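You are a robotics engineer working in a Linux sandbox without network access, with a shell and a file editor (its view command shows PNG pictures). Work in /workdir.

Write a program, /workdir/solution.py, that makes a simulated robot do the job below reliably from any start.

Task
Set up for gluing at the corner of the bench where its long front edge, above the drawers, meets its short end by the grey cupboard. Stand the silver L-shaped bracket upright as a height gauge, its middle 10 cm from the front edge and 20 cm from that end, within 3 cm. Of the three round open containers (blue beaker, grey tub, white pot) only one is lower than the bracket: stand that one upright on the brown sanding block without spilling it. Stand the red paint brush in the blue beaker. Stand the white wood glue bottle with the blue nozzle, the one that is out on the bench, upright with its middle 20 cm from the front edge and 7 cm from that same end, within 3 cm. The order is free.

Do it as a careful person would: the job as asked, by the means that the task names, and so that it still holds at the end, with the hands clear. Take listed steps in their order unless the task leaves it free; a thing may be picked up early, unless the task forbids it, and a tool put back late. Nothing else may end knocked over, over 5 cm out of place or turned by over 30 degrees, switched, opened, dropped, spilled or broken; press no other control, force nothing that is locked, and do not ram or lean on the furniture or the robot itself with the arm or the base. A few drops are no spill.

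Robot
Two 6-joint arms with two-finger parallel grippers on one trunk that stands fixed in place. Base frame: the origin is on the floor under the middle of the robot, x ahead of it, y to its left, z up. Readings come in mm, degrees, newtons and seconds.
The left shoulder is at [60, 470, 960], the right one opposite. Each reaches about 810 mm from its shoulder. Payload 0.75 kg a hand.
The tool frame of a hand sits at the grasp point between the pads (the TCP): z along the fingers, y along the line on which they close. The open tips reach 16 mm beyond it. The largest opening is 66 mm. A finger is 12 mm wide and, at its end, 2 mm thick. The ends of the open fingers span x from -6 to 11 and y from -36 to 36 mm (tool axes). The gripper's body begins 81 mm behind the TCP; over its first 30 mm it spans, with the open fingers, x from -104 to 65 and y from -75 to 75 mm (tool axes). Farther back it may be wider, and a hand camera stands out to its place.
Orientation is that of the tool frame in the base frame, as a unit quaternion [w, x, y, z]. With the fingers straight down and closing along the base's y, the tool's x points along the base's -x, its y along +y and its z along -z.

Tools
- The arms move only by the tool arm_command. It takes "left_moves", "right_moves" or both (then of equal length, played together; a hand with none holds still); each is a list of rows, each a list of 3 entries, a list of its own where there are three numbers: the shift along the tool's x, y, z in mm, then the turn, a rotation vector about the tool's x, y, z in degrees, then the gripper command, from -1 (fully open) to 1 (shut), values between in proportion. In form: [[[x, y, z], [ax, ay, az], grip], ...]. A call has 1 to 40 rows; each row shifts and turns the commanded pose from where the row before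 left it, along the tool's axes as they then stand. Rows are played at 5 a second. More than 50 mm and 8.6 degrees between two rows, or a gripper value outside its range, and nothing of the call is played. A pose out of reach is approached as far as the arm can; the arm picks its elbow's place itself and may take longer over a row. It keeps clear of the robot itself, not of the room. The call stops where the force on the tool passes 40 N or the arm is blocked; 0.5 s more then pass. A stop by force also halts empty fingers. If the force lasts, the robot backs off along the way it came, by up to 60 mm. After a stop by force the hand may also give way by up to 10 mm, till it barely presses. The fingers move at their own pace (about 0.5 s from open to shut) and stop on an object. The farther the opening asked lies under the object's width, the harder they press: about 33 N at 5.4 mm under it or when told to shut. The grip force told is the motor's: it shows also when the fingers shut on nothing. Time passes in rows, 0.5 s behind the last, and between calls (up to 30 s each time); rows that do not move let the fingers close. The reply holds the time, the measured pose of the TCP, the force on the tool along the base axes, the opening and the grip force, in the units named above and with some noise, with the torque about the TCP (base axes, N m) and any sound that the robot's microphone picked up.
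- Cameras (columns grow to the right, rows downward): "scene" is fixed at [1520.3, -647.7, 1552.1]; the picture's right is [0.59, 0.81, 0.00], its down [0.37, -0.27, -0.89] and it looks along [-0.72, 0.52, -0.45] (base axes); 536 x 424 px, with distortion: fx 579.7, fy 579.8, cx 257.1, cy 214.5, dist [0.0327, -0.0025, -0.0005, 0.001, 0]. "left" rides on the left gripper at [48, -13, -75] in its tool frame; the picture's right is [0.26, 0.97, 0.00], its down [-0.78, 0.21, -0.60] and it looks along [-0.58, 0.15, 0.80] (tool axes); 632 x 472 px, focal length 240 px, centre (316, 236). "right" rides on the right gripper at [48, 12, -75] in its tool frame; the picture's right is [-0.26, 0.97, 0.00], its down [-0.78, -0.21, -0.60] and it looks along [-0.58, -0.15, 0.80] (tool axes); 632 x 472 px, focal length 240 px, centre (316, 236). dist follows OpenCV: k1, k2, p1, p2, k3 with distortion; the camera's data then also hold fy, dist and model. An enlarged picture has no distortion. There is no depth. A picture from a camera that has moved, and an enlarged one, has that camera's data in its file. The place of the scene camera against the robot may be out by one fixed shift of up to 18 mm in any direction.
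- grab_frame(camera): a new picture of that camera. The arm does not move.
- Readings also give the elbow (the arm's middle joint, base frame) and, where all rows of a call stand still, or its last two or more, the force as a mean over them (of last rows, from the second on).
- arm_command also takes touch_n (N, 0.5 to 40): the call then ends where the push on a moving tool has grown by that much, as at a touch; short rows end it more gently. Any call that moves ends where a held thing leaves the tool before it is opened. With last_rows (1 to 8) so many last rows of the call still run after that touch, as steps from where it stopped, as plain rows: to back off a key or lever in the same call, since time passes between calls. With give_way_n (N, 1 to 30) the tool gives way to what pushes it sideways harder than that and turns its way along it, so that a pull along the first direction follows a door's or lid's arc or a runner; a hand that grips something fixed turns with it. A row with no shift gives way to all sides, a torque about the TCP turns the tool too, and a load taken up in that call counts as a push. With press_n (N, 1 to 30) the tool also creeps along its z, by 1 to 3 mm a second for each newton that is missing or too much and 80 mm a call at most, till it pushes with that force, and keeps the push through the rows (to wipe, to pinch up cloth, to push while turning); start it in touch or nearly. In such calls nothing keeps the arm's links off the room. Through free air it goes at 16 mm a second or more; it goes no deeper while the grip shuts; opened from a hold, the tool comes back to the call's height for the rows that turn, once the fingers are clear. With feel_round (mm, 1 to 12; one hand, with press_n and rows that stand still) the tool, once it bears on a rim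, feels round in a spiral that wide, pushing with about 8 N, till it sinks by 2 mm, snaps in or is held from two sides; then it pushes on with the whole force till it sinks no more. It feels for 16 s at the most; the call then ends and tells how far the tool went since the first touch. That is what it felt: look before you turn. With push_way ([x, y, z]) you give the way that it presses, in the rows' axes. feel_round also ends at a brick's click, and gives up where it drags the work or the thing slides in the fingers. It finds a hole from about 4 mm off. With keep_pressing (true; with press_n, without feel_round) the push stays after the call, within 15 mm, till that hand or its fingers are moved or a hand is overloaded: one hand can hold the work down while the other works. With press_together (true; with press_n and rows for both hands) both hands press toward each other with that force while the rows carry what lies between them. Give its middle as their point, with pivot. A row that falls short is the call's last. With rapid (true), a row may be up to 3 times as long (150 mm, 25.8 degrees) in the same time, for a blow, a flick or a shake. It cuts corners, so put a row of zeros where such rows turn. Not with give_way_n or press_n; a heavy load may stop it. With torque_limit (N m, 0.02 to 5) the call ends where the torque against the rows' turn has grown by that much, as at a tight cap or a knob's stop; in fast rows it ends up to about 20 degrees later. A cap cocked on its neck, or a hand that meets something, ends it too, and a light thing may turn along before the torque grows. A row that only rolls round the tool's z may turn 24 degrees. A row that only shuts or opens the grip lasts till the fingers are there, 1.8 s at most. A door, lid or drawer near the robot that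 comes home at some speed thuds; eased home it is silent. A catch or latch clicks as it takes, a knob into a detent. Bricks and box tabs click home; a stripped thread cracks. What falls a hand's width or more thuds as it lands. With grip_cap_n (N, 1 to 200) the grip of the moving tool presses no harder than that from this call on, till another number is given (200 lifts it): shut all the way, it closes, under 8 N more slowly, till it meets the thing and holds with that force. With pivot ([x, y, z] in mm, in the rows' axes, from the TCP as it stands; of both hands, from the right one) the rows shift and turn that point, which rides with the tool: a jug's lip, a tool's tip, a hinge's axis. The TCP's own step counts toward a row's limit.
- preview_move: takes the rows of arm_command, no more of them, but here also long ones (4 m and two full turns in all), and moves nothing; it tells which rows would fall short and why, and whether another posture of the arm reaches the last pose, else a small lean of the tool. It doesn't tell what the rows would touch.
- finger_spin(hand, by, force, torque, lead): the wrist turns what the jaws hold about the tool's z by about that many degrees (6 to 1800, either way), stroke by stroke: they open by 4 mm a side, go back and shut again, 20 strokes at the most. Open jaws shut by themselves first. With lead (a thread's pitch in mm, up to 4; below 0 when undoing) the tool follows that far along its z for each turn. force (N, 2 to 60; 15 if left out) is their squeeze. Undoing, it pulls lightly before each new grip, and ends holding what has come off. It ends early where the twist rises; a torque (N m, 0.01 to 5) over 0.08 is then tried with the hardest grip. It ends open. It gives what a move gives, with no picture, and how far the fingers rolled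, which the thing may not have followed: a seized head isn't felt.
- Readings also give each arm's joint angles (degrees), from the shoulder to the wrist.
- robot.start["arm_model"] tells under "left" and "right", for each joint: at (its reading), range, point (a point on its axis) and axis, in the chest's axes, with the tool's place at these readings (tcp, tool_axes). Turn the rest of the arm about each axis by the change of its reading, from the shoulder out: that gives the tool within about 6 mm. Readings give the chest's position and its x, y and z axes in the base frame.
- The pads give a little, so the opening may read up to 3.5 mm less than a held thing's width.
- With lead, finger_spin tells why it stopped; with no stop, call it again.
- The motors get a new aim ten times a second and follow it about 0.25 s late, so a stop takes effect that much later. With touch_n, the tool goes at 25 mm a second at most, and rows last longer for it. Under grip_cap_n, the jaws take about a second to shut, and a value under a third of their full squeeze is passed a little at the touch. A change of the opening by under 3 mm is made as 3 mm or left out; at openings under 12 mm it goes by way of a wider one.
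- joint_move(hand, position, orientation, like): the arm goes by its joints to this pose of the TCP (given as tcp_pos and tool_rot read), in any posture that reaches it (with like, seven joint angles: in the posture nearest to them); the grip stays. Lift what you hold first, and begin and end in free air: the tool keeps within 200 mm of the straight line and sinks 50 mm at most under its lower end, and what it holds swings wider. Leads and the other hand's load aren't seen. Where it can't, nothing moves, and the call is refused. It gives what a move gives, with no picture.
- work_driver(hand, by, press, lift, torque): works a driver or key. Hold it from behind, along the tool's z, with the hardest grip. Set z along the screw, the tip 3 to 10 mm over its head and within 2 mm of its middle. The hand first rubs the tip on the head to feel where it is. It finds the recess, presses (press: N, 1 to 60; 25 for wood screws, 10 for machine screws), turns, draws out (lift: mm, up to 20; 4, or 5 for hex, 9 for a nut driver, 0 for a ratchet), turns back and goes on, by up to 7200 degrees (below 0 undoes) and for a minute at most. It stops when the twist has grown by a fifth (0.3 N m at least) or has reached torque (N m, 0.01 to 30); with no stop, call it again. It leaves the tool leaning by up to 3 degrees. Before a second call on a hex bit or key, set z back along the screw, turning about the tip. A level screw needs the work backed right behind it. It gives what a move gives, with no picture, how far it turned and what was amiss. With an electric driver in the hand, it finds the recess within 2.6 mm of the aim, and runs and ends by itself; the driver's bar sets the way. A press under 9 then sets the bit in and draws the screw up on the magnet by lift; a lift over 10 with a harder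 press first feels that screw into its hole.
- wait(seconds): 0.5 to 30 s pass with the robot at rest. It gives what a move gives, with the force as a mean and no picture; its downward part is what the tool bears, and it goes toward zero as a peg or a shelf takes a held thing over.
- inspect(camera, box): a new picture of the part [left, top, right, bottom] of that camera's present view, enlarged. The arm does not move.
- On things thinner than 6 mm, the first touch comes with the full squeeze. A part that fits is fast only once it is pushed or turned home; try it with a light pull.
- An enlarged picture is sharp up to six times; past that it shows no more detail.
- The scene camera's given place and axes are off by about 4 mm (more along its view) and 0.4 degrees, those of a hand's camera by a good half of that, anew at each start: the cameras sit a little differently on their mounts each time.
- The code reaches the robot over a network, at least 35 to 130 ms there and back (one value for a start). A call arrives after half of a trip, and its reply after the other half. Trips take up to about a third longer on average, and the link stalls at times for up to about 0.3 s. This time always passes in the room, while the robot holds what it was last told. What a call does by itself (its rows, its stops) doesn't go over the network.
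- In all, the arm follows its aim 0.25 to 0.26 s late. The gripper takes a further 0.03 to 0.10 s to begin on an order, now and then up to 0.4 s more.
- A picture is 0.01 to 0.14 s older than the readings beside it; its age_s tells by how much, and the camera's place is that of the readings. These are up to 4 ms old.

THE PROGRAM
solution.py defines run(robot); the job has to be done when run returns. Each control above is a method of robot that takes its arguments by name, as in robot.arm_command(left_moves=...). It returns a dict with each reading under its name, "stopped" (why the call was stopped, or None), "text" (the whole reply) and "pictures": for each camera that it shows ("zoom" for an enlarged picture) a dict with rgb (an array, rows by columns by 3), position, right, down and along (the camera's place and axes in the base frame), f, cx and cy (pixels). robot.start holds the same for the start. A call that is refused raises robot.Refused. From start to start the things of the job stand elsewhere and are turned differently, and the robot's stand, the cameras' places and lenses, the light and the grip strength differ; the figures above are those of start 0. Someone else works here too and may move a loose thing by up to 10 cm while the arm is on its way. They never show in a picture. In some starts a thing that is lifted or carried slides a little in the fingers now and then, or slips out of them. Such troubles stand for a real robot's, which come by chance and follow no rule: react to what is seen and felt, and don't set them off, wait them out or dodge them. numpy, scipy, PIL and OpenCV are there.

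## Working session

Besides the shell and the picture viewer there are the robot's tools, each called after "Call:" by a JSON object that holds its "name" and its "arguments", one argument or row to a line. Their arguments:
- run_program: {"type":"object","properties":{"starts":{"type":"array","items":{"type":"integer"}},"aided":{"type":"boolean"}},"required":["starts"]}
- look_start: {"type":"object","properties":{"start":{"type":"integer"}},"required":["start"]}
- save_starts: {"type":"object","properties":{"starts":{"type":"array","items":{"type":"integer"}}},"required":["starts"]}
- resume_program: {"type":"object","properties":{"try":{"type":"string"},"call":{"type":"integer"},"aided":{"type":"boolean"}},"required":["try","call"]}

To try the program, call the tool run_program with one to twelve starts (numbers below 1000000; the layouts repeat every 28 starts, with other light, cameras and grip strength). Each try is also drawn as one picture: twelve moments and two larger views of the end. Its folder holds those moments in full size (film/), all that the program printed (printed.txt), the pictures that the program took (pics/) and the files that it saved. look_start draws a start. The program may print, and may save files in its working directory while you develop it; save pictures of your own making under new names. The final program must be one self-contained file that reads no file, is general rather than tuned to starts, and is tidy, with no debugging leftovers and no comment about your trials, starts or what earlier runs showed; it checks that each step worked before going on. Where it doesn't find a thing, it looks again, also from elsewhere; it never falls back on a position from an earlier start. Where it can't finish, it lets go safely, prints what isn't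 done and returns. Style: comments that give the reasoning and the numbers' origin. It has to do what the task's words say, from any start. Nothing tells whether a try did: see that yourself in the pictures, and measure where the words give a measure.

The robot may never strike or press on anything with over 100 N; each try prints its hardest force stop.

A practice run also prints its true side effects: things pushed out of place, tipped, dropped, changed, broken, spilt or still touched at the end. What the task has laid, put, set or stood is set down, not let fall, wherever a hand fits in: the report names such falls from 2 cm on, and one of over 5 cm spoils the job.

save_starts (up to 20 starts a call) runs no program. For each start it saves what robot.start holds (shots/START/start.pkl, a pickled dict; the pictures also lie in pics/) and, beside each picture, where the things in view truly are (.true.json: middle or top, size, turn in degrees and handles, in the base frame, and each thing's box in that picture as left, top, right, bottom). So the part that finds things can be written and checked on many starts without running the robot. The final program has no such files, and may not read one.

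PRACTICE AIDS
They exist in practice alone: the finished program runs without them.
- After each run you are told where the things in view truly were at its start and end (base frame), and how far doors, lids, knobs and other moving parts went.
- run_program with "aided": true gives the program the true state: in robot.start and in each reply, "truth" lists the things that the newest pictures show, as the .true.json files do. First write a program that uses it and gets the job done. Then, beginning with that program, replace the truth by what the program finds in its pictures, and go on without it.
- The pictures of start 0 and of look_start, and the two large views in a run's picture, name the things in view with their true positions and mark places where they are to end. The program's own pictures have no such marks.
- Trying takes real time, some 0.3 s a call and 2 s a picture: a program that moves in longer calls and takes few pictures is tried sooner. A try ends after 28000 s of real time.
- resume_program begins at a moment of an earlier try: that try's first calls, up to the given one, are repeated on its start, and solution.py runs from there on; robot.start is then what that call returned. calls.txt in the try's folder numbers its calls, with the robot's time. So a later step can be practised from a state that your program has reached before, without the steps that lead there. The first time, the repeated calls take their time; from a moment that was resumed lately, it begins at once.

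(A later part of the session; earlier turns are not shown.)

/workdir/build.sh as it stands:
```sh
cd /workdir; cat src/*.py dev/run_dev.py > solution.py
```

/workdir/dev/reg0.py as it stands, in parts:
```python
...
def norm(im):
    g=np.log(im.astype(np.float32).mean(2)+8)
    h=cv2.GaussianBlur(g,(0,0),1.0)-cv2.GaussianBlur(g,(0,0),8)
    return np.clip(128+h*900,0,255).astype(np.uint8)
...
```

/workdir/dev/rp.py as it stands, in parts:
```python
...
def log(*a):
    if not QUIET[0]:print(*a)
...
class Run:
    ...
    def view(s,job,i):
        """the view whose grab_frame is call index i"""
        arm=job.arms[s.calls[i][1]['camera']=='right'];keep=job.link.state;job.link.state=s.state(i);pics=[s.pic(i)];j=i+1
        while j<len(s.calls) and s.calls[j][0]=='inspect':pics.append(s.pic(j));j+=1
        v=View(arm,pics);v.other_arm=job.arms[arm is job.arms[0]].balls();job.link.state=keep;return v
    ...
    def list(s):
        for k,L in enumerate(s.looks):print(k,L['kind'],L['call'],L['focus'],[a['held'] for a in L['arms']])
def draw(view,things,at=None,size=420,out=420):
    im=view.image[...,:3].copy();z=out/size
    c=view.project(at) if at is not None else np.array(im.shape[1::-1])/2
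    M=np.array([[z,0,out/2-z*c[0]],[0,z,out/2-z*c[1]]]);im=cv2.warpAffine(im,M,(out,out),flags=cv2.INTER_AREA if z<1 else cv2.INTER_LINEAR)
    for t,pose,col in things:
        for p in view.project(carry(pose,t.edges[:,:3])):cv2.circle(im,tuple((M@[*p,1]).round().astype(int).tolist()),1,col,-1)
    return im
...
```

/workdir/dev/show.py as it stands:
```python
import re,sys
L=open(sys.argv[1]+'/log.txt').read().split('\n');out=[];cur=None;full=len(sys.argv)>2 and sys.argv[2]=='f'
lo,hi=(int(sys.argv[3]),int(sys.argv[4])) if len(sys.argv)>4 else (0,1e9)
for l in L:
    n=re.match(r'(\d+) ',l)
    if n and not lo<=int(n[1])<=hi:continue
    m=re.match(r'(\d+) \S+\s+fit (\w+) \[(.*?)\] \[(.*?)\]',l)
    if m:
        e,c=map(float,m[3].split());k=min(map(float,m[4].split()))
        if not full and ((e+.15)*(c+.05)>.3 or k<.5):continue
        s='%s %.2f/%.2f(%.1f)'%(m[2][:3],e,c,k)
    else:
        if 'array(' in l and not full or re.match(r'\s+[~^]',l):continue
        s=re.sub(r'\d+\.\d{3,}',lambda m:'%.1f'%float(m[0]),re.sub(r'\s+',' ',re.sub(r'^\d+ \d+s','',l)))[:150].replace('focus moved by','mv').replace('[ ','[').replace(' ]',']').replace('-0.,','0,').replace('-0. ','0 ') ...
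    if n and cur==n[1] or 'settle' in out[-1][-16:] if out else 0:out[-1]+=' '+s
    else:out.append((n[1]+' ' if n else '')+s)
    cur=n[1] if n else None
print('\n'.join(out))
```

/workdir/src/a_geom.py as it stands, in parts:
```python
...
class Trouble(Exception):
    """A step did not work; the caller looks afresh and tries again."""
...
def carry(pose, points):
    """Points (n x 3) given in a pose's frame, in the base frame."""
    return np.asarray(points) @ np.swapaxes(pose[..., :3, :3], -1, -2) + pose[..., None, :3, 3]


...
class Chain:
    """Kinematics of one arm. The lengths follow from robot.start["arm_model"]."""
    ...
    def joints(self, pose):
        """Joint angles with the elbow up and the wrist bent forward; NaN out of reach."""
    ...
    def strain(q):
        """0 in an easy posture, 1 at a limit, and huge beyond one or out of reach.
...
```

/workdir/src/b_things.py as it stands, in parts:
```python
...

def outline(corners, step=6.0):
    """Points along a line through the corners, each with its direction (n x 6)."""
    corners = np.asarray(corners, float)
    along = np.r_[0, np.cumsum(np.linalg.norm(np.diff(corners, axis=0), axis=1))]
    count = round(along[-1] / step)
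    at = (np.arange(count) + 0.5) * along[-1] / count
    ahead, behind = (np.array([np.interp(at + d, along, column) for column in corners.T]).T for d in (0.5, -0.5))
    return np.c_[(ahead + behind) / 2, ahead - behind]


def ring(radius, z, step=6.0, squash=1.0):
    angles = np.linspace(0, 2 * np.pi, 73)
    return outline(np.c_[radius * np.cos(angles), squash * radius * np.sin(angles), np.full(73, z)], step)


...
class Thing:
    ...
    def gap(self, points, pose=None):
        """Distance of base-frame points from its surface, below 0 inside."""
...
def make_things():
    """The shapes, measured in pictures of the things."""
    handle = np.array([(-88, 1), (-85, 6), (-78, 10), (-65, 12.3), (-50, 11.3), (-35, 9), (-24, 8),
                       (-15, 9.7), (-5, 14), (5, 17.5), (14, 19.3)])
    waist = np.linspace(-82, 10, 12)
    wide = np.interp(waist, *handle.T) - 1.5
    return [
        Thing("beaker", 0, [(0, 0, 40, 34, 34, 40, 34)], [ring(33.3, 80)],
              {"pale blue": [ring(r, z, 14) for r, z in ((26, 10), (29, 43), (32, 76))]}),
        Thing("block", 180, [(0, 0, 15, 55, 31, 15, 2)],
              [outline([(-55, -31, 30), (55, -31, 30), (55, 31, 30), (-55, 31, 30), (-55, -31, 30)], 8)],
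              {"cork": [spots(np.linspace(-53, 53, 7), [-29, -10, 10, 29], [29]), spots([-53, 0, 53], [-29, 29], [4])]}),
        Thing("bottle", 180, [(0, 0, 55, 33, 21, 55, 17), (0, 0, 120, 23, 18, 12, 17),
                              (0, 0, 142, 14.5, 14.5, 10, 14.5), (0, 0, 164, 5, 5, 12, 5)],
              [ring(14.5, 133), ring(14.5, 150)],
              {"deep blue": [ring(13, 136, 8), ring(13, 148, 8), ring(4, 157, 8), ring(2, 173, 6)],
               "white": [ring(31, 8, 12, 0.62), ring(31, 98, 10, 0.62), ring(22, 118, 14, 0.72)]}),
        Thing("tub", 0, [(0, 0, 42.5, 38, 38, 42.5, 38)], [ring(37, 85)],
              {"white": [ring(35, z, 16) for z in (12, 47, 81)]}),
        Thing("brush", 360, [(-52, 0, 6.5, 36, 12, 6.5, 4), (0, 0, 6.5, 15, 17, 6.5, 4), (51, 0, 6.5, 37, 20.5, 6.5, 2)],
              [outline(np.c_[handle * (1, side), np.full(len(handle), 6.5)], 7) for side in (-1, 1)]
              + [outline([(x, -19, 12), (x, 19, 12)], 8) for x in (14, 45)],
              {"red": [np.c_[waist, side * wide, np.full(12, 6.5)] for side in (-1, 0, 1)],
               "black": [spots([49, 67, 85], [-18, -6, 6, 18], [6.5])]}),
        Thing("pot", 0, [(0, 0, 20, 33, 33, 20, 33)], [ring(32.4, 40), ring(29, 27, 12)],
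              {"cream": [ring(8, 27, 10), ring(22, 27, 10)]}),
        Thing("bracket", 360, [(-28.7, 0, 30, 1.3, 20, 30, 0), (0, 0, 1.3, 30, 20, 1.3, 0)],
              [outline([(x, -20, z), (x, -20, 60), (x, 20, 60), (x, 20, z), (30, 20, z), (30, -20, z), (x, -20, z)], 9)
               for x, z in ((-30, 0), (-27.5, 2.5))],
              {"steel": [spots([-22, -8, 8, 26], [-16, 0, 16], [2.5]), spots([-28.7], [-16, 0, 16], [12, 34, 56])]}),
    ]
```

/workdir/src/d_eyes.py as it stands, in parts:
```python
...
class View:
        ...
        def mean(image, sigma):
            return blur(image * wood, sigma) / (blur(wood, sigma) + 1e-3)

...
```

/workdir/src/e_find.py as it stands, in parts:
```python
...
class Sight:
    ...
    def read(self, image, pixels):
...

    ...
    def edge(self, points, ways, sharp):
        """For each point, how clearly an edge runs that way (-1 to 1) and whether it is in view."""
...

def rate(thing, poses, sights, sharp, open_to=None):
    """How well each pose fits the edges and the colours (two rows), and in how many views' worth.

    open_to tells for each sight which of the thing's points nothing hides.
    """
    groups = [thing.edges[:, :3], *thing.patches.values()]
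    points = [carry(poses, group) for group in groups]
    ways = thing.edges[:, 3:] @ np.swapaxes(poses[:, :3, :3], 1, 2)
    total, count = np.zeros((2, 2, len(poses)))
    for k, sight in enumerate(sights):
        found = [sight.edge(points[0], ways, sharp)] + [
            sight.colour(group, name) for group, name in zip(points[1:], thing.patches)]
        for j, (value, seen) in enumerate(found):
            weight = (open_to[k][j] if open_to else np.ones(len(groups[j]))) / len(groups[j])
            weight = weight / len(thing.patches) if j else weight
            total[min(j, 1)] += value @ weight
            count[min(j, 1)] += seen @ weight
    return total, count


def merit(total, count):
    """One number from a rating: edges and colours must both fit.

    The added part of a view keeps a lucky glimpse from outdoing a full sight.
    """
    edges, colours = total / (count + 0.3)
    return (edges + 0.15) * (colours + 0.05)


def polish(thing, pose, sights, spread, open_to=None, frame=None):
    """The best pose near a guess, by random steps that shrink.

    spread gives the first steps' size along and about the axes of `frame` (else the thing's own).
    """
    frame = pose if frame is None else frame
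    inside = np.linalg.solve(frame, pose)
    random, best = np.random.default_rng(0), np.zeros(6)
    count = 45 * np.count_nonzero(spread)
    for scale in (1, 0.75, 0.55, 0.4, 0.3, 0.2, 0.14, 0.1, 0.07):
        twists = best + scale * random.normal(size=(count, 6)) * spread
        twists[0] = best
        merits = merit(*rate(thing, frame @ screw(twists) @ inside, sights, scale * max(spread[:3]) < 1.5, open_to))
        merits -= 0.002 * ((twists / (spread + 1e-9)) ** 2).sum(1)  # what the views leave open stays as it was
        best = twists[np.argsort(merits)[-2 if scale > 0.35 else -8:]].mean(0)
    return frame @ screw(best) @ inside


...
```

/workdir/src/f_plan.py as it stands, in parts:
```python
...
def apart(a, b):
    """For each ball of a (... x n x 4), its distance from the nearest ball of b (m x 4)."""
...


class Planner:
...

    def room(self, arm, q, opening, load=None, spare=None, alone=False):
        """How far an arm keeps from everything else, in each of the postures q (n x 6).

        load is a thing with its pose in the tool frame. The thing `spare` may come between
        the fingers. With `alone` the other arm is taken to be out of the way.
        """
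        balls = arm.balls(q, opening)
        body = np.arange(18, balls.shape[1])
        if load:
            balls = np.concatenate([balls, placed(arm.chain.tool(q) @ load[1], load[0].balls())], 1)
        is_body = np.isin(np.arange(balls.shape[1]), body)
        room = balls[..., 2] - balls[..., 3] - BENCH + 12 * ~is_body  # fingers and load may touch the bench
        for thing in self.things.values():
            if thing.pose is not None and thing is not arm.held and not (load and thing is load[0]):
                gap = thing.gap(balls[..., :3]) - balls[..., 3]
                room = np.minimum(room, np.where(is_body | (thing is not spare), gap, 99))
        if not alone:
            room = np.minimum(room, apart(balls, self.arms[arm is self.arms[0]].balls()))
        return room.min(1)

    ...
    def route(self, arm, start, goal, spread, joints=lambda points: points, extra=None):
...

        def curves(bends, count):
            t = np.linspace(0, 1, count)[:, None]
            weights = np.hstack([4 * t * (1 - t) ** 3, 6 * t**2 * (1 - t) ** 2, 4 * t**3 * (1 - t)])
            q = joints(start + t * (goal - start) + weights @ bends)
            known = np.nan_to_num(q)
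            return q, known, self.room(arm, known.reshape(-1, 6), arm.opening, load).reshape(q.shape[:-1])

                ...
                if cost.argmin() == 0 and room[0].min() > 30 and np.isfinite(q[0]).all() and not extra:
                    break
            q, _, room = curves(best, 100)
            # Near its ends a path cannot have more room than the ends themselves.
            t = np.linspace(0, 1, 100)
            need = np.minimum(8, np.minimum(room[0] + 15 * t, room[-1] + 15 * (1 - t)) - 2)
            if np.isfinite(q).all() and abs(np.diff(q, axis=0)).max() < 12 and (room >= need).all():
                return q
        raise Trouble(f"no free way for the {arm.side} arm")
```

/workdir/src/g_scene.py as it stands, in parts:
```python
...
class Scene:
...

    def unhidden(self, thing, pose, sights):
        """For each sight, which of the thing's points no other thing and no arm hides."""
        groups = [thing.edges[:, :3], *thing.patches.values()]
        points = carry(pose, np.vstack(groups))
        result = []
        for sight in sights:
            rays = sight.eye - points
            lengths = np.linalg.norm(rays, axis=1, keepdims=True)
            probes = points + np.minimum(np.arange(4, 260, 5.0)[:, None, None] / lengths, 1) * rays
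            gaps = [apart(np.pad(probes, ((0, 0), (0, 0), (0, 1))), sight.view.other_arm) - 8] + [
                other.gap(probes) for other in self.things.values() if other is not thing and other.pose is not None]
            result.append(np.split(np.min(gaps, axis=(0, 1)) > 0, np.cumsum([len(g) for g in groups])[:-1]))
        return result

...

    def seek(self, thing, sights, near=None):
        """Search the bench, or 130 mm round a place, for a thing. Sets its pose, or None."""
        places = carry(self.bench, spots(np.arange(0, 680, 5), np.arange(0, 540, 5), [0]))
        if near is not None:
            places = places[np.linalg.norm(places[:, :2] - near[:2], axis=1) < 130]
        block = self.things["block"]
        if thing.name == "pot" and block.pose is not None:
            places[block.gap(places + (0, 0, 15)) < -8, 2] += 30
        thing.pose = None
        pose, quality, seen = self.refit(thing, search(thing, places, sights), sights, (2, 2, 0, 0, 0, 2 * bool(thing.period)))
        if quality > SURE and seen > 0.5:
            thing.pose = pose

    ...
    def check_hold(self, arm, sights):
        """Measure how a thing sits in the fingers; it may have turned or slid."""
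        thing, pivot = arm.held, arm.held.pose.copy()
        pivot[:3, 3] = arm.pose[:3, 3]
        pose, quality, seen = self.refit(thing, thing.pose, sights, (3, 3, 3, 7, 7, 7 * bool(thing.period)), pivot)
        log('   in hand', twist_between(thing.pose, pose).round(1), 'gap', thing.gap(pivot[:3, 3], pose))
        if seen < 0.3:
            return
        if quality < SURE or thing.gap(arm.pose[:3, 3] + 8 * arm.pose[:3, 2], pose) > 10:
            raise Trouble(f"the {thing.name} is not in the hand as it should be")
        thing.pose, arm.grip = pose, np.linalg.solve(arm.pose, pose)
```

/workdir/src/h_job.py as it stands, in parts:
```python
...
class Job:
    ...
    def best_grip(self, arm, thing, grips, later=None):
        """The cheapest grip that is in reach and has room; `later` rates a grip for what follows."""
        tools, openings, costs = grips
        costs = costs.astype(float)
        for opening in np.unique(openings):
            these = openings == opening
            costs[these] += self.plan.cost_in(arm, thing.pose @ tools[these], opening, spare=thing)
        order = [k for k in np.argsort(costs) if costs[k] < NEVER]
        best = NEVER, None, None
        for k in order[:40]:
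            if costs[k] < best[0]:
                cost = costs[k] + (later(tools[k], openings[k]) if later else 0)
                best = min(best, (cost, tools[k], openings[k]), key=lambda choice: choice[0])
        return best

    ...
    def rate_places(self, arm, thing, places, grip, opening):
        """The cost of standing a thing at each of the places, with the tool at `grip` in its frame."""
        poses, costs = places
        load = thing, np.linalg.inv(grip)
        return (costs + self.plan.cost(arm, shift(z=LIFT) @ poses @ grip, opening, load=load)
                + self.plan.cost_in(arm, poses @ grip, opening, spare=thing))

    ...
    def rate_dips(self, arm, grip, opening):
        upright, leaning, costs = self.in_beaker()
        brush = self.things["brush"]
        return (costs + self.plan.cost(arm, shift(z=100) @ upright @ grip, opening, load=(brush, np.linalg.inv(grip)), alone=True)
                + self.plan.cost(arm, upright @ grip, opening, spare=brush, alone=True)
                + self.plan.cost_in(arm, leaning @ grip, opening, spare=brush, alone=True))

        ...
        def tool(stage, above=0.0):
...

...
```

```bash
cd /workdir && python3 - <<'EOF'
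p='src/b_things.py';s=open(p).read()
s=s.replace('''for r, z in ((26, 10), (29, 43), (32, 76))]}),''','''for r, z in ((26, 10), (29, 43), (32, 76))]}, [(27.7, 0, 33, 78)]),''')
s=s.replace('''              [ring(14.5, 133), ring(14.5, 150)],''','''              [ring(14.3, 149.5)],''')
s=s.replace('''ring(22, 118, 14, 0.72)]}),''','''ring(22, 118, 14, 0.72)]},
              [(33.7, 3.5, 33.7, 95, 0.64), (14.3, 133.5, 14.3, 149), (7, 151, 3, 174)]),''')
s=s.replace('''for z in (12, 47, 81)]}),''','''for z in (12, 47, 81)]}, [(38.5, 2, 38, 80)]),''')
s=s.replace('''ring(22, 27, 10)]}),''','''ring(22, 27, 10)]}, [(28, 2, 32.5, 38)]),''')
open(p,'w').write(s)

p='src/e_find.py';s=open(p).read()
a=s.index('def rate(');b=s.index('def merit(')
s=s[:a]+'''def rate(thing, poses, sights, sharp, shown=None):
    """How well each pose fits the edges and the colours (two rows), and in how many views' worth.

    shown holds for each sight the thing's marks, each group with a flag on those not hidden.
    """
    shown = shown or [[(marks, np.ones(len(marks))) for marks in thing.marks()]] * len(sights)
    total, count = np.zeros((2, 2, len(poses)))
    for sight, groups in zip(sights, shown):
        for (marks, flags), colour in zip(groups, [None, *thing.patches]):
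            points, weights = carry(poses, marks[:, :3]), flags / len(marks)
            if colour:
                found = sight.colour(points, colour)
            else:
                found = sight.edge(points, marks[:, 3:] @ np.swapaxes(poses[:, :3, :3], 1, 2), sharp)
            for sums, values in zip((total, count), found):
                sums[int(bool(colour))] += values @ weights / (len(thing.patches) if colour else 1)
    return total, count


'''+s[b:]
s=s.replace('spread, open_to=None, frame=None):','spread, shown=None, frame=None, stiffness=0.002):').replace('< 1.5, open_to))','< 1.5, shown))').replace('merits -= 0.002 *','merits -= stiffness *')
open(p,'w').write(s)

p='src/g_scene.py';s=open(p).read()
a=s.index('    def unhidden(');b=s.index('    def seek(')
s=s[:a]+'''    def shown(self, thing, pose, sight):
        """The thing's marks for one sight, flagged where no other thing and no arm hides them."""
        eye = carry(np.linalg.inv(pose), [sight.eye])[0]
        groups = thing.marks(eye)
        marks = np.vstack([group[:, :3] for group in groups])
        rays = eye - marks
        probes = carry(pose, marks + np.minimum(np.arange(4, 260, 5.0)[:, None, None] / np.linalg.norm(
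            rays, axis=1, keepdims=True), 1) * rays)
        gaps = [apart(np.pad(probes, ((0, 0), (0, 0), (0, 1))), sight.view.other_arm) - 8] + [
            other.gap(probes) for other in self.things.values() if other is not thing and other.pose is not None]
        flags = np.min(gaps, axis=(0, 1)) > 0
        if thing.name == "pot":  # the glue, 13 mm under the rim, shows only through the mouth
            at_rim = marks[:, :2] + rays[:, :2] * 13 / np.maximum(rays[:, 2:], 0.1)
            flags &= (marks[:, 2] != GLUE) | (np.hypot(*at_rim.T) < 31)
        return list(zip(groups, np.split(flags, np.cumsum([len(group) for group in groups])[:-1])))

    def refit(self, thing, pose, sights, spread, **options):
        """The best pose near a guess, its merit there, and in how many views' worth it was seen."""
        shown = [self.shown(thing, pose, sight) for sight in sights]
        pose = polish(thing, pose, sights, np.array(spread, float), shown, **options)
        total, count = rate(thing, pose[None], sights, True, shown)
        log('   fit', thing.name, (total / (count + 1e-9)).ravel().round(2), count.ravel().round(2))
        return pose, merit(total, count + 1e-9 - 0.3)[0], count.min()

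'''+s[b:]
s=s.replace('7 * bool(thing.period)), pivot)','7 * bool(thing.period)), frame=pivot, stiffness=0.01)')
open(p,'w').write(s)
p='src/b_things.py';s=open(p).read()
s=s.replace('ring(29, 27, 12)','ring(29, GLUE, 12)').replace('[ring(8, 27, 10), ring(22, 27, 10)]','[ring(8, GLUE, 10), ring(22, GLUE, 10)]')
s=s.replace('''def outline(''','''GLUE = 27.0  # height of the glue in the pot


def outline(''',1)
open(p,'w').write(s)
EOF
sed -i 's/flags &= (marks\[:, 2\] != GLUE)/flags \&= (abs(marks[:, 2] - GLUE) > 0.01)/' src/g_scene.py
sed -i 's/for p in view.project(carry(pose,t.edges\[:,:3\]))/for p in view.project(carry(pose,t.marks(carry(np.linalg.inv(pose),[view.pose[:3,3]])[0])[0][:,:3]))/' dev/rp.py
export OMP_NUM_THREADS=1 OPENBLAS_NUM_THREADS=1;  python3 dev/rp.py 011_start1 1 2 3 4 5 6 7 8 9 10 | grep -E "pot|hand|focus|bottle|bracket" | tr '\n' ';' | sed 's/  */ /g'; python3 dev/rp.py 011_start1 3 4 5 10 >/dev/null
```

```text
 fit bottle [0.57 0.96] [1.06 1. ]; fit pot [0.56 0.74] [0.88 0.63]; fit bracket [0.49 0.89] [2. 2.]; focus moved by [ 0.4 -1.4 0. 0. -0. 0.6]; fit bottle [0.59 0.96] [1.01 1. ]; fit pot [0.63 0.83] [0.88 0.63]; fit bracket [0.46 0.9 ] [1.84 1.9 ]; focus moved by [-0.6 0.4 0. 0. -0. 2. ]; fit bottle [0.55 0.92] [1.08 1.04]; fit pot [0.71 0.97] [0.88 0.63]; fit bracket [0.43 0.92] [1.61 1.71]; focus moved by [ 0.7 0. 0. 0. 0. -1.9]; fit bracket [0.55 0.96] [1.44 1.52]; in hand [ 0.5 1.8 1.3 3.1 -1. 1.6] gap -0.4770980834960945; fit bottle [0.6 0.95] [1.6 1.39]; fit pot [0.71 1. ] [0.88 0.63]; fit bracket [0.59 0.92] [1.46 1.52]; in hand [ 0.7 -2.7 -0.1 -3.7 0.3 -0.7] gap -1.2495136260986321; fit bottle [0.53 0.78] [0.88 0.83]; fit pot [0. 0.] [0. 0.]; fit bottle [0.52 0.86] [0.88 0.83]; fit pot [0.43 0.06] [0.3 0.32]; fit bracket [0.48 0.79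] [2. 2.]; focus moved by [-1. 0. 0. 0. -0. 1.1]; fit bottle [0.56 0.95] [0.97 0.87]; fit pot [0.64 0.99] [1.74 0.95]; focus moved by [-0. -0.9 0. 0. 0. 0. ]; fit bracket [0.42 0.83] [1.57 1.43]; fit bottle [0.55 0.94] [0.88 0.83]; fit pot [0.61 1. ] [1.65 0.63]; focus moved by [0.6 0.5 0. 0. 0. 0. ]; fit bracket [0.46 0.9 ] [1.33 1.29]; fit bottle [0.54 0.94] [0.88 0.83]; fit pot [0.48 0.96] [1.41 0.63]; focus moved by [-0.6 0.5 0. 0. 0. 0. ]; fit bracket [0.35 0.83] [1.13 1. ]; fit pot [0.64 0.99] [1.16 0.63]; in hand [-0.6 -5.2 3.6 -4.3 -1.1 0. ] gap -16.56339454650879; fit bottle [0.55 0.93] [0.88 0.83]; fit bracket [0.46 0.85] [1. 1.];
```

View /workdir/o.png

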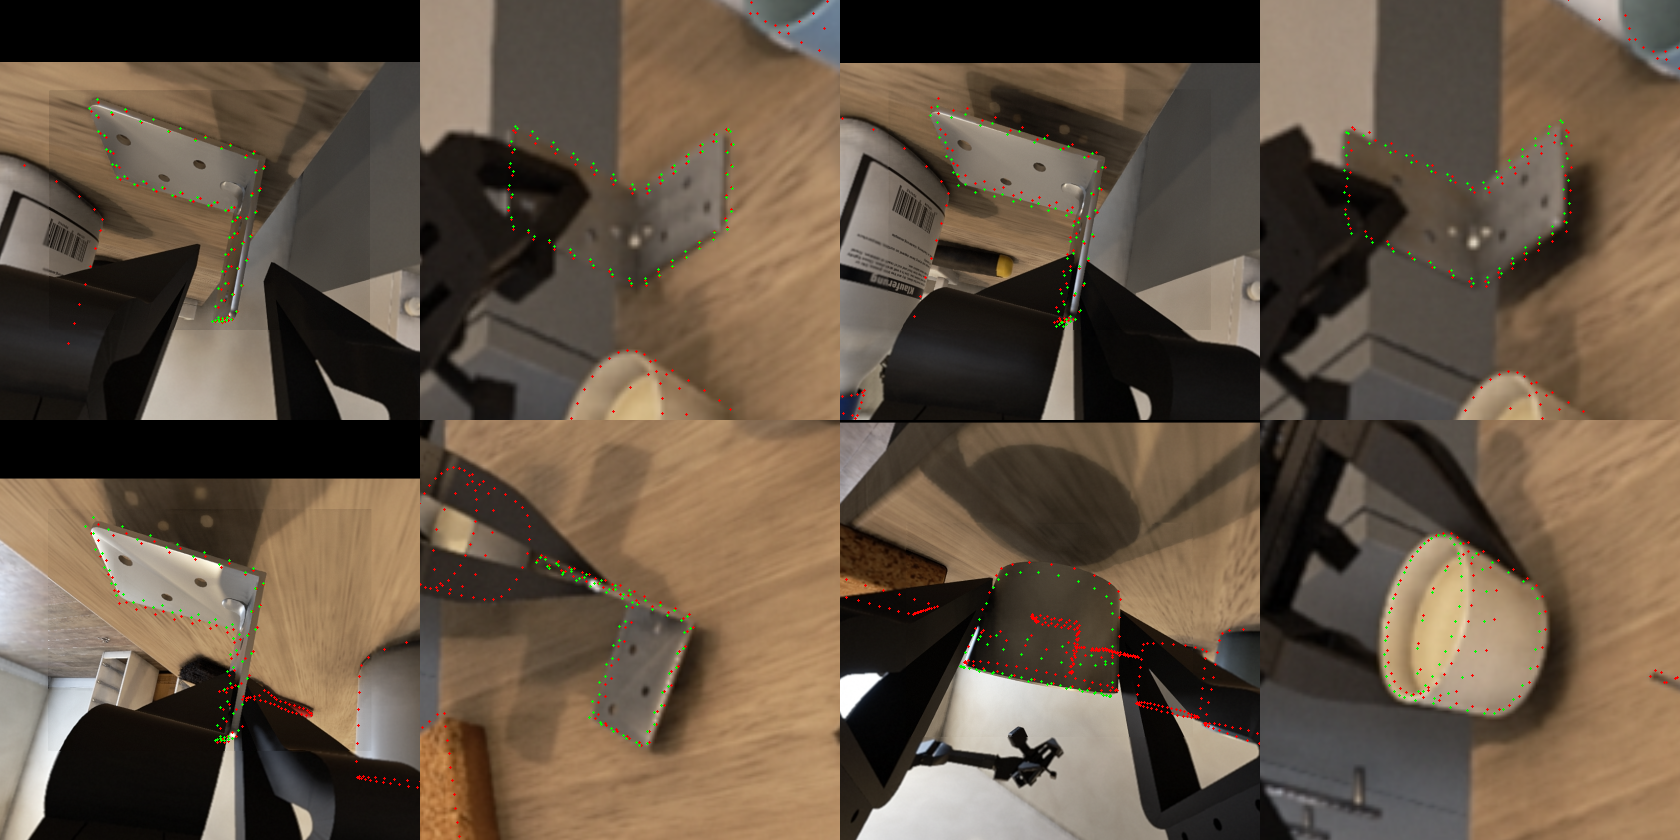

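```bash
cd /workdir && python3 - <<'EOF'
p='src/f_plan.py';s=open(p).read()
s=s.replace('load=None, spare=None,','load=None, spare=(),').replace('''The thing `spare` may come between
        the fingers.''','''The fingers may come close
        to the things in `spare`.''').replace('(thing is not spare)','(thing not in spare)')
s=s.replace('''        raise Trouble(f"no free''','''            log('  route', np.isfinite(q).all(), abs(np.diff(q, axis=0)).max().round(), room[::7].round().astype(int), room[-1].round(), (room < need).nonzero()[0], Chain.strain(q).max().round(1))
        raise Trouble(f"no free''')
open(p,'w').write(s)
p='src/h_job.py';s=open(p).read()
s=s.replace('spare=thing)\n        order','spare=[thing])\n        order').replace('spare=brush','spare=[brush]').replace('poses @ grip, opening, spare=thing))','poses @ grip, opening, spare=[thing, self.things["block"]][:1 + (thing.name == "pot")]))')
open(p,'w').write(s)
EOF
export OMP_NUM_THREADS=1 OPENBLAS_NUM_THREADS=1; (V=1 python3 dev/fake.py 7 14 | grep -E "route|cpu" ) & (V=1 python3 dev/fake.py 9 16 22 | grep -E "route|cpu"); wait
```

```text
7 178s cpu 6 bral 0.17 | place 0.0 | potl 0.14 | place 0.0 | brur 1.59 at -24 side 10 pitch -20 | handover 1.05 | brul 0.15 at -68 side 90 pitch 10 | dip 0.11 | botl 0.0 | place 0.0
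  route True 3.0 [32  6 24 24 25 27 27 27 27 29 32 36 42 41 37] 32.0 [5 6 7] 0.1
  route True 3.0 [32  5 14 28 36 42 47 49 49 48 47 45 43 43 35] 32.0 [4 5 6 7 8] 0.1
  route True 3.0 [32  4 18 29 36 34 36 40 38 36 34 33 34 37 34] 32.0 [4 5 6 7 8] 0.3
14 27s cpu 2 bral 0.03 | place 0.0 | !! no free way for the left arm
  route True 1.0 [21 24 22 21 24 29 30 28 27 31 34 40 35 17 21] 25.0 [93 94] 0.3
  route True 1.0 [21 21 21 21 21 28 33 30 26 24 27 34 37 18 20] 25.0 [93 94 95] 0.3
  route True 1.0 [21 22 22 23 27 30 33 32 28 25 25 36 41 16 21] 25.0 [93 94] 0.3
9 110s cpu 5 bral 1.25 | place 0.68 | potl 0.14 | place 0.0 | brur 1.11 at -24 side 0 pitch -40 | handover 1.39 | brul 0.44 at -68 side 90 pitch 10 | dip 0.14 | !! no free way for the left arm
16 169s cpu 6 bral 0.03 | place 0.0 | potl 0.14 | place 0.0 | brur 1.78 at 30 side 5 pitch -50 | handover 0.94 | brul 0.04 at -51 side 90 pitch 25 | dip 0.01 | botl 0.0 | place 0.0
  route True 2.0 [30 25 28 29 36 31 24 24 29 34 28 29 23 28 16] 25.0 [96] 0.1
  route True 2.0 [30 26 27 31 34 33 25 24 31 35 27 27 32 25 16] 25.0 [97] 0.1
  route True 2.0 [30 26 27 31 35 32 24 24 31 35 27 27 33 26 16] 25.0 [97] 0.1
22 124s cpu 5 bral 0.03 | place 0.0 | potl 0.14 | place 0.0 | brur 2.92 at -24 side 20 pitch 20 | handover 1.35 | brul 1.04 at -64 side 90 pitch 40 | dip 0.14 | !! no free way for the left arm
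```

```bash
cd /workdir && python3 - <<'EOF'
p='src/f_plan.py';s=open(p).read()
a=s.index('        def curves(')
s=s[:a]+'''        def curves(bends, t):
            t = t[:, None]
            weights = np.hstack([4 * t * (1 - t) ** 3, 6 * t**2 * (1 - t) ** 2, 4 * t**3 * (1 - t)])
            q = joints(start + t * (goal - start) + weights @ bends)
            known = np.nan_to_num(q)
            return q, known, self.room(arm, known.reshape(-1, 6), arm.opening, load).reshape(q.shape[:-1])

        best, fine, tested = np.zeros((3, len(start))), np.linspace(0, 1, 151), np.arange(0, 151, 6)
        room = curves(best, fine[[0, -1]])[2]
        need = np.minimum(10, np.minimum(room[0] + 15 * fine, room[1] + 15 * (1 - fine)) - 2)  # the ends may be tight
        for _ in range(5):
            for scale in (1, 1, 0.6, 0.4, 0.25, 0.15):
                steps = random.normal(size=(60, 3, len(start))) + random.normal(size=(60, 1, len(start)))
                bends = best + scale * spread * steps * random.random((60, 1, 1))
                bends[0] = best
                q, known, room = curves(bends, fine[tested])
                cost = (np.minimum(Chain.strain(q), 10) + (np.maximum(30 - room, 0) / 12) ** 2
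                        + 20 * np.maximum(need[tested] + 2 - room, 0)
                        + (extra(arm.chain.tool(known) @ arm.grip) if extra else 0)).mean(1)
                cost += np.sqrt((np.diff(known, axis=1) ** 2 / np.diff(tested)[:, None]).sum((1, 2))) / 8
                best = bends[cost.argmin()]
                if cost.argmin() == 0 and room[0].min() > 30 and np.isfinite(q[0]).all() and not extra:
                    break
            q, _, room = curves(best, fine)
            bad = ~np.isfinite(q).all(1) | (room < need)
            if not bad.any() and abs(np.diff(q, axis=0)).max() < 8:
                return q
            tested = np.union1d(tested, np.flatnonzero(bad)[::2])  # a tight spot lay between the tested ones
            log('  route', np.isfinite(q).all(), abs(np.diff(q, axis=0)).max().round(), room[::10].round().astype(int), room[-1].round(), (room < need).nonzero()[0], Chain.strain(q).max().round(1))
        raise Trouble(f"no free way for the {arm.side} arm")
'''
open(p,'w').write(s)
EOF
export OMP_NUM_THREADS=1 OPENBLAS_NUM_THREADS=1; (V=1 python3 dev/fake.py 7 14 | grep -E "route|cpu" ) & (V=1 python3 dev/fake.py 9 16 22 | grep -E "route|cpu"); wait; sh build.sh
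```

```text
  route True 59.0 [ 32  57  47  43  43  47  54  63  74  85  96 104 110 115  85  32] 32.0 [] 103.3
7 178s cpu 8 bral 0.17 | place 0.0 | potl 0.14 | place 0.0 | brur 1.59 at -24 side 10 pitch -20 | handover 1.05 | brul 0.15 at -68 side 90 pitch 10 | dip 0.11 | botl 0.0 | place 0.0
14 158s cpu 5 bral 0.03 | place 0.0 | potl 0.14 | place 0.0 | brur 0.78 at -24 side 0 pitch 10 | dip 4.28 | botl 0.0 | place 0.0
9 157s cpu 5 bral 1.25 | place 0.68 | potl 0.14 | place 0.0 | brur 1.11 at -24 side 0 pitch -40 | handover 1.39 | brul 0.44 at -68 side 90 pitch 10 | dip 0.14 | botl 0.0 | place 0.0
16 167s cpu 6 bral 0.03 | place 0.0 | potl 0.14 | place 0.0 | brur 1.78 at 30 side 5 pitch -50 | handover 0.94 | brul 0.04 at -51 side 90 pitch 25 | dip 0.01 | botl 0.0 | place 0.0
  route True 1.0 [30 32 33 41 39 27 24 27 31 43 38 29 29 25 30 25] 25.0 [146 147] 0.1
  route True 2.0 [30 29 31 34 41 31 20 20 24 33 32 30 33 45 25 25] 25.0 [147] 0.1
  route True 3.0 [30 24 25 25 31 29 23 21 24 30 37 30 27 35 24 25] 25.0 [148] 0.1
22 179s cpu 7 bral 0.03 | place 0.0 | potl 0.14 | place 0.0 | brur 2.92 at -24 side 20 pitch 20 | handover 1.35 | brul 1.04 at -64 side 90 pitch 40 | dip 0.14 | botl 0.0 | place 0.0
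```

Call:
{"name": "run_program", "arguments": {
  "starts": [1],
  "aided": true
}}

```text
start 1: the program ran to its end; ended at 330 s after 267 calls; force stops 0; side effects: none; picture: runs/012_start1/film.png
truly, at the start (base frame, mm): angle bracket middle [508.0, 230.0, 880.0], turned -46.0 degrees; workbench top top [1168.0, -317.0, 850.0], turned -135.0 degrees; glue pot middle [438.0, 139.0, 870.0], turned 51.0 degrees; sanding block middle [307.0, 48.0, 865.0], turned 58.0 degrees; paint brush middle [577.0, -170.0, 857.0], turned 170.0 degrees; water beaker middle [614.0, 89.0, 890.0], turned 25.0 degrees; glue bottle middle [605.0, 217.0, 937.0], turned 65.0 degrees; glue tub middle [629.0, -35.0, 893.0], turned -135.0 degrees; drawer box right wheel middle [416.0, 506.0, 842.0], turned to 0.0 degrees (shut 0.0, open 360.0)
truly, at the end (base frame, mm): angle bracket middle [461.0, -34.0, 880.0], turned -165.0 degrees; glue pot middle [311.0, 45.0, 900.0], turned 52.0 degrees; sanding block middle [307.0, 49.0, 865.0], turned 58.0 degrees; paint brush middle [603.0, 69.0, 936.0], turned 62.0 degrees; water beaker middle [614.0, 89.0, 890.0], turned 25.0 degrees; glue bottle middle [441.0, 132.0, 937.0], turned 23.0 degrees; glue tub middle [629.0, -35.0, 893.0], turned -135.0 degrees; drawer box right wheel middle [416.0, 506.0, 842.0], turned to 0.0 degrees (shut 0.0, open 360.0)
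truly, parts that move: drawer box right wheel turns from 0 (shut) to 360 (open) degrees: 0 at the start, 0 to 0 on the way, 0 at the end; mirror panel turns from 0 (shut) to 50 (open) degrees: 0 at the start, 0 to 0 on the way, 0 at the end; left bench drawer slides from 0 (shut) to 380 (open) mm: 0 at the start, 0 to 0 on the way, 0 at the end; mirror light key slides from 0 (shut) to 3 (open) mm: -0 at the start, -0 to -0 on the way, -0 at the end
```

View /workdir/runs/012_start1/film.png

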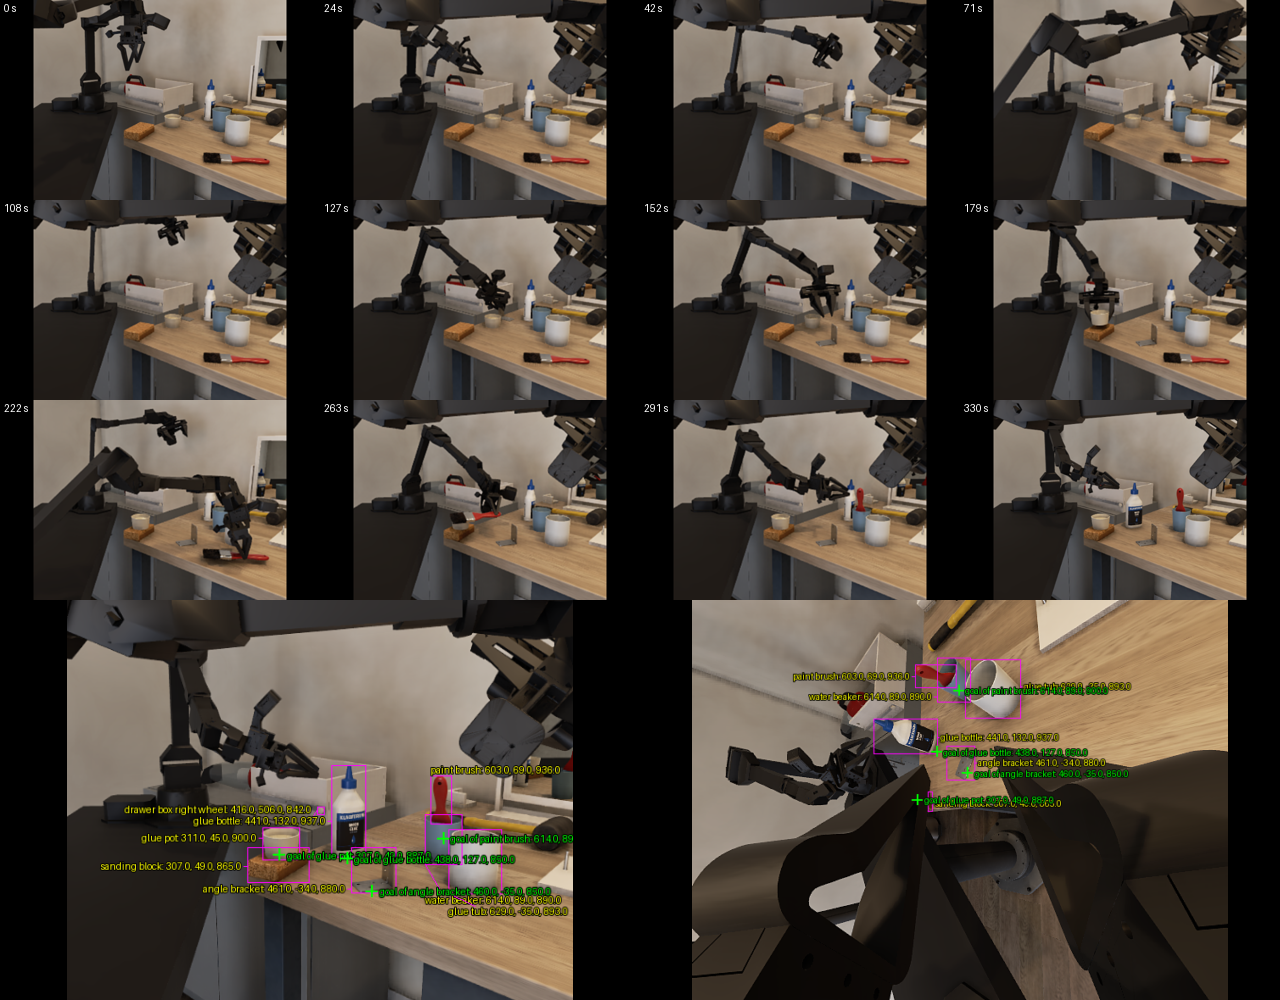

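```bash
cd /workdir && python3 dev/show.py runs/012_start1
```

```text
63  STEP bracket  grip bracket left 0.22 30 [45 29 92 -50 67 112.] [[-1.0, 0.0, -28.7], [0.0, 0.71, -6.36], [0.0, -0.71, 48.36]] at -29 side 0 pitch 0
67  settle 70.0 1.0  mv [0.3 -1 0 0 0 2.4]
76  settle 28 2.5  mv [-1.1 0.7 0 0 0 2.]
82  settle 0 0.7  mv [1.3 -0.5 0 0 0 -3.6]
87  closed 1.5 33.3 [1.2 0.9 -0.1 -2.5 -0.1 -2.8]
93  in hand [-0.6 2.6 1.4 3.3 -1.2 2.8] gap -1.0  place bracket 0.0
99  in hand [-0.5 -1.6 -0.9 -3.9 0.8 1.] gap -1.3
102  down [0 0.1 1.] [4.0, -1.4, 7.9]
108  mv [-0.4 0 0 0 0 -0.8]  STEP pot  grip pot left 0.14 66.0 [25 27 103 64 47 -110.] [[1.0, -0.0, 0.0], [-0.0, -0.73, 6.58], [0.0, -0.68, 19.14]] at -0 side 0 pitch -0
110  settle 70.0 2.2  mv [-0.6 -0.5 0 0 0 0.]
116  settle 28 1.0  mv [-0.1 -0.6 0 0 0 0.]
121  settle 0 0.7  mv [-0.8 1.3 0 0 0 0.]
126  closed 59.1 18.9 [-2.1 2.2 2.9 -0.2 -0.3 0.2]
132  in hand [-0.1 1.3 0.1 1.8 0.7 0.] gap -18.5  place pot 0.0
137  in hand [2 -0.6 2.5 -7.7 -1 0.] gap -16.3  mv [1.4 1.9 0 0 0 0.]
142  down [2.4 -3.7 3.1] [3.0, -1.5, 5.7]
148  mv [1.7 -4.6 0 0 0 -0.]  STEP brush
149  grip brush right 0.7 34.0 [33 49 53 -15 65 48.] [[-0.0, -0.34, -18.53], [-1.0, 0.0, -0.0], [0.0, -0.94, 17.09]] at -24 side 0 pitch -20
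152  settle 70.0 1.5  mv [-0.9 -0.2 0 0 0 -0.3]
161  settle 28 1.7  mv [0.1 -0.3 0 0 0 0.3]
167  settle 0 3.0  mv [0.4 0.3 0 0 0 0.1]
172  closed 18.6 32.9 [-3.6 0.9 -1.4 -0.4 -0.2 0.2]
178  in hand [-0.4 -1.3 1.6 -4 0.8 2.3] gap 4.9  handover 0.95 [130 70 90.] [51 27 81 16 46 28.]
183  in hand [-0.1 -0.1 -0.9 0.4 0.4 -0.4] gap 5.6  grip brush left 0.05 36 [39 28 96 87 37 -13.] [[0.0, 0.17, -71.04], [-0.0, 0.98, -5.91], [-1.0, -0.0, 6.5]] at -68 side 90 pitch 10
185  settle 70.0 3.1  in hand [0.4 -0.8 1 0.8 0.7 -0.8] gap 4.3
192  settle 28 0.8  in hand [0.3 0.2 0.3 0.8 0 -0.2] gap 4.0
197  settle 0 1.1  in hand [0.7 0.1 1.5 -4.5 -0.6 0.5] gap 2.7
201  closed 10.8 32.9 [-1.7 -0.1 0.2 4.6 0.2 1.9]
206  in hand [-2.4 0.4 -2.1 -0.1 3.3 -0.] gap -4.6
207  dip left 0.01  route True 2.0 [25 20 30 26 27 27 26 28 31 39 47 33 14 25 17 25] 25.0 [121 122 123 124 142] 0.1
213  in hand [-0.3 -2.4 4.5 -0.1 -1.8 -1.9] gap -2.3  mv [-1.9 1.8 0 0 0 0.]
219  down [-3.8 0.2 -0.6 0 -0.8 0.6] [-3.8, 5.8, 8.5]
225  mv [-0.3 -8.5 3.2 28.6 7.3 8.8]  STEP bottle  grip bottle left 0.0 54 [44 43 61 -72 77 101.] [[0.0, 0.94, -6.58], [1.0, 0.0, 0.0], [0.0, -0.34, 145.39]] at 8 side 0 pitch 70
228  settle 70.0 1.6  mv [-1.5 -0.3 0 0 0 0.8]
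237  settle 28 3.6  mv [0.4 0 0 0 0 2.]
243  settle 0 1.8  mv [2.7 0.4 0 0 0 1.5]
248  closed 28.8 33.3 [-0.8 -1.6 -2.7 0.4 -0.2 -0.6]
254  in hand [3.3 0 0.9 0.7 -1.2 -2.5] gap -5.3  place bottle 0.0
259  in hand [-6.5 -3.7 -0.7 -1.4 1 2.1] gap -5.0
261  down [-0.3 1.8 4.4] [0.9, -2.5, 4.4]
267  mv [-0.7 2.6 0 0 0 2.5]
```

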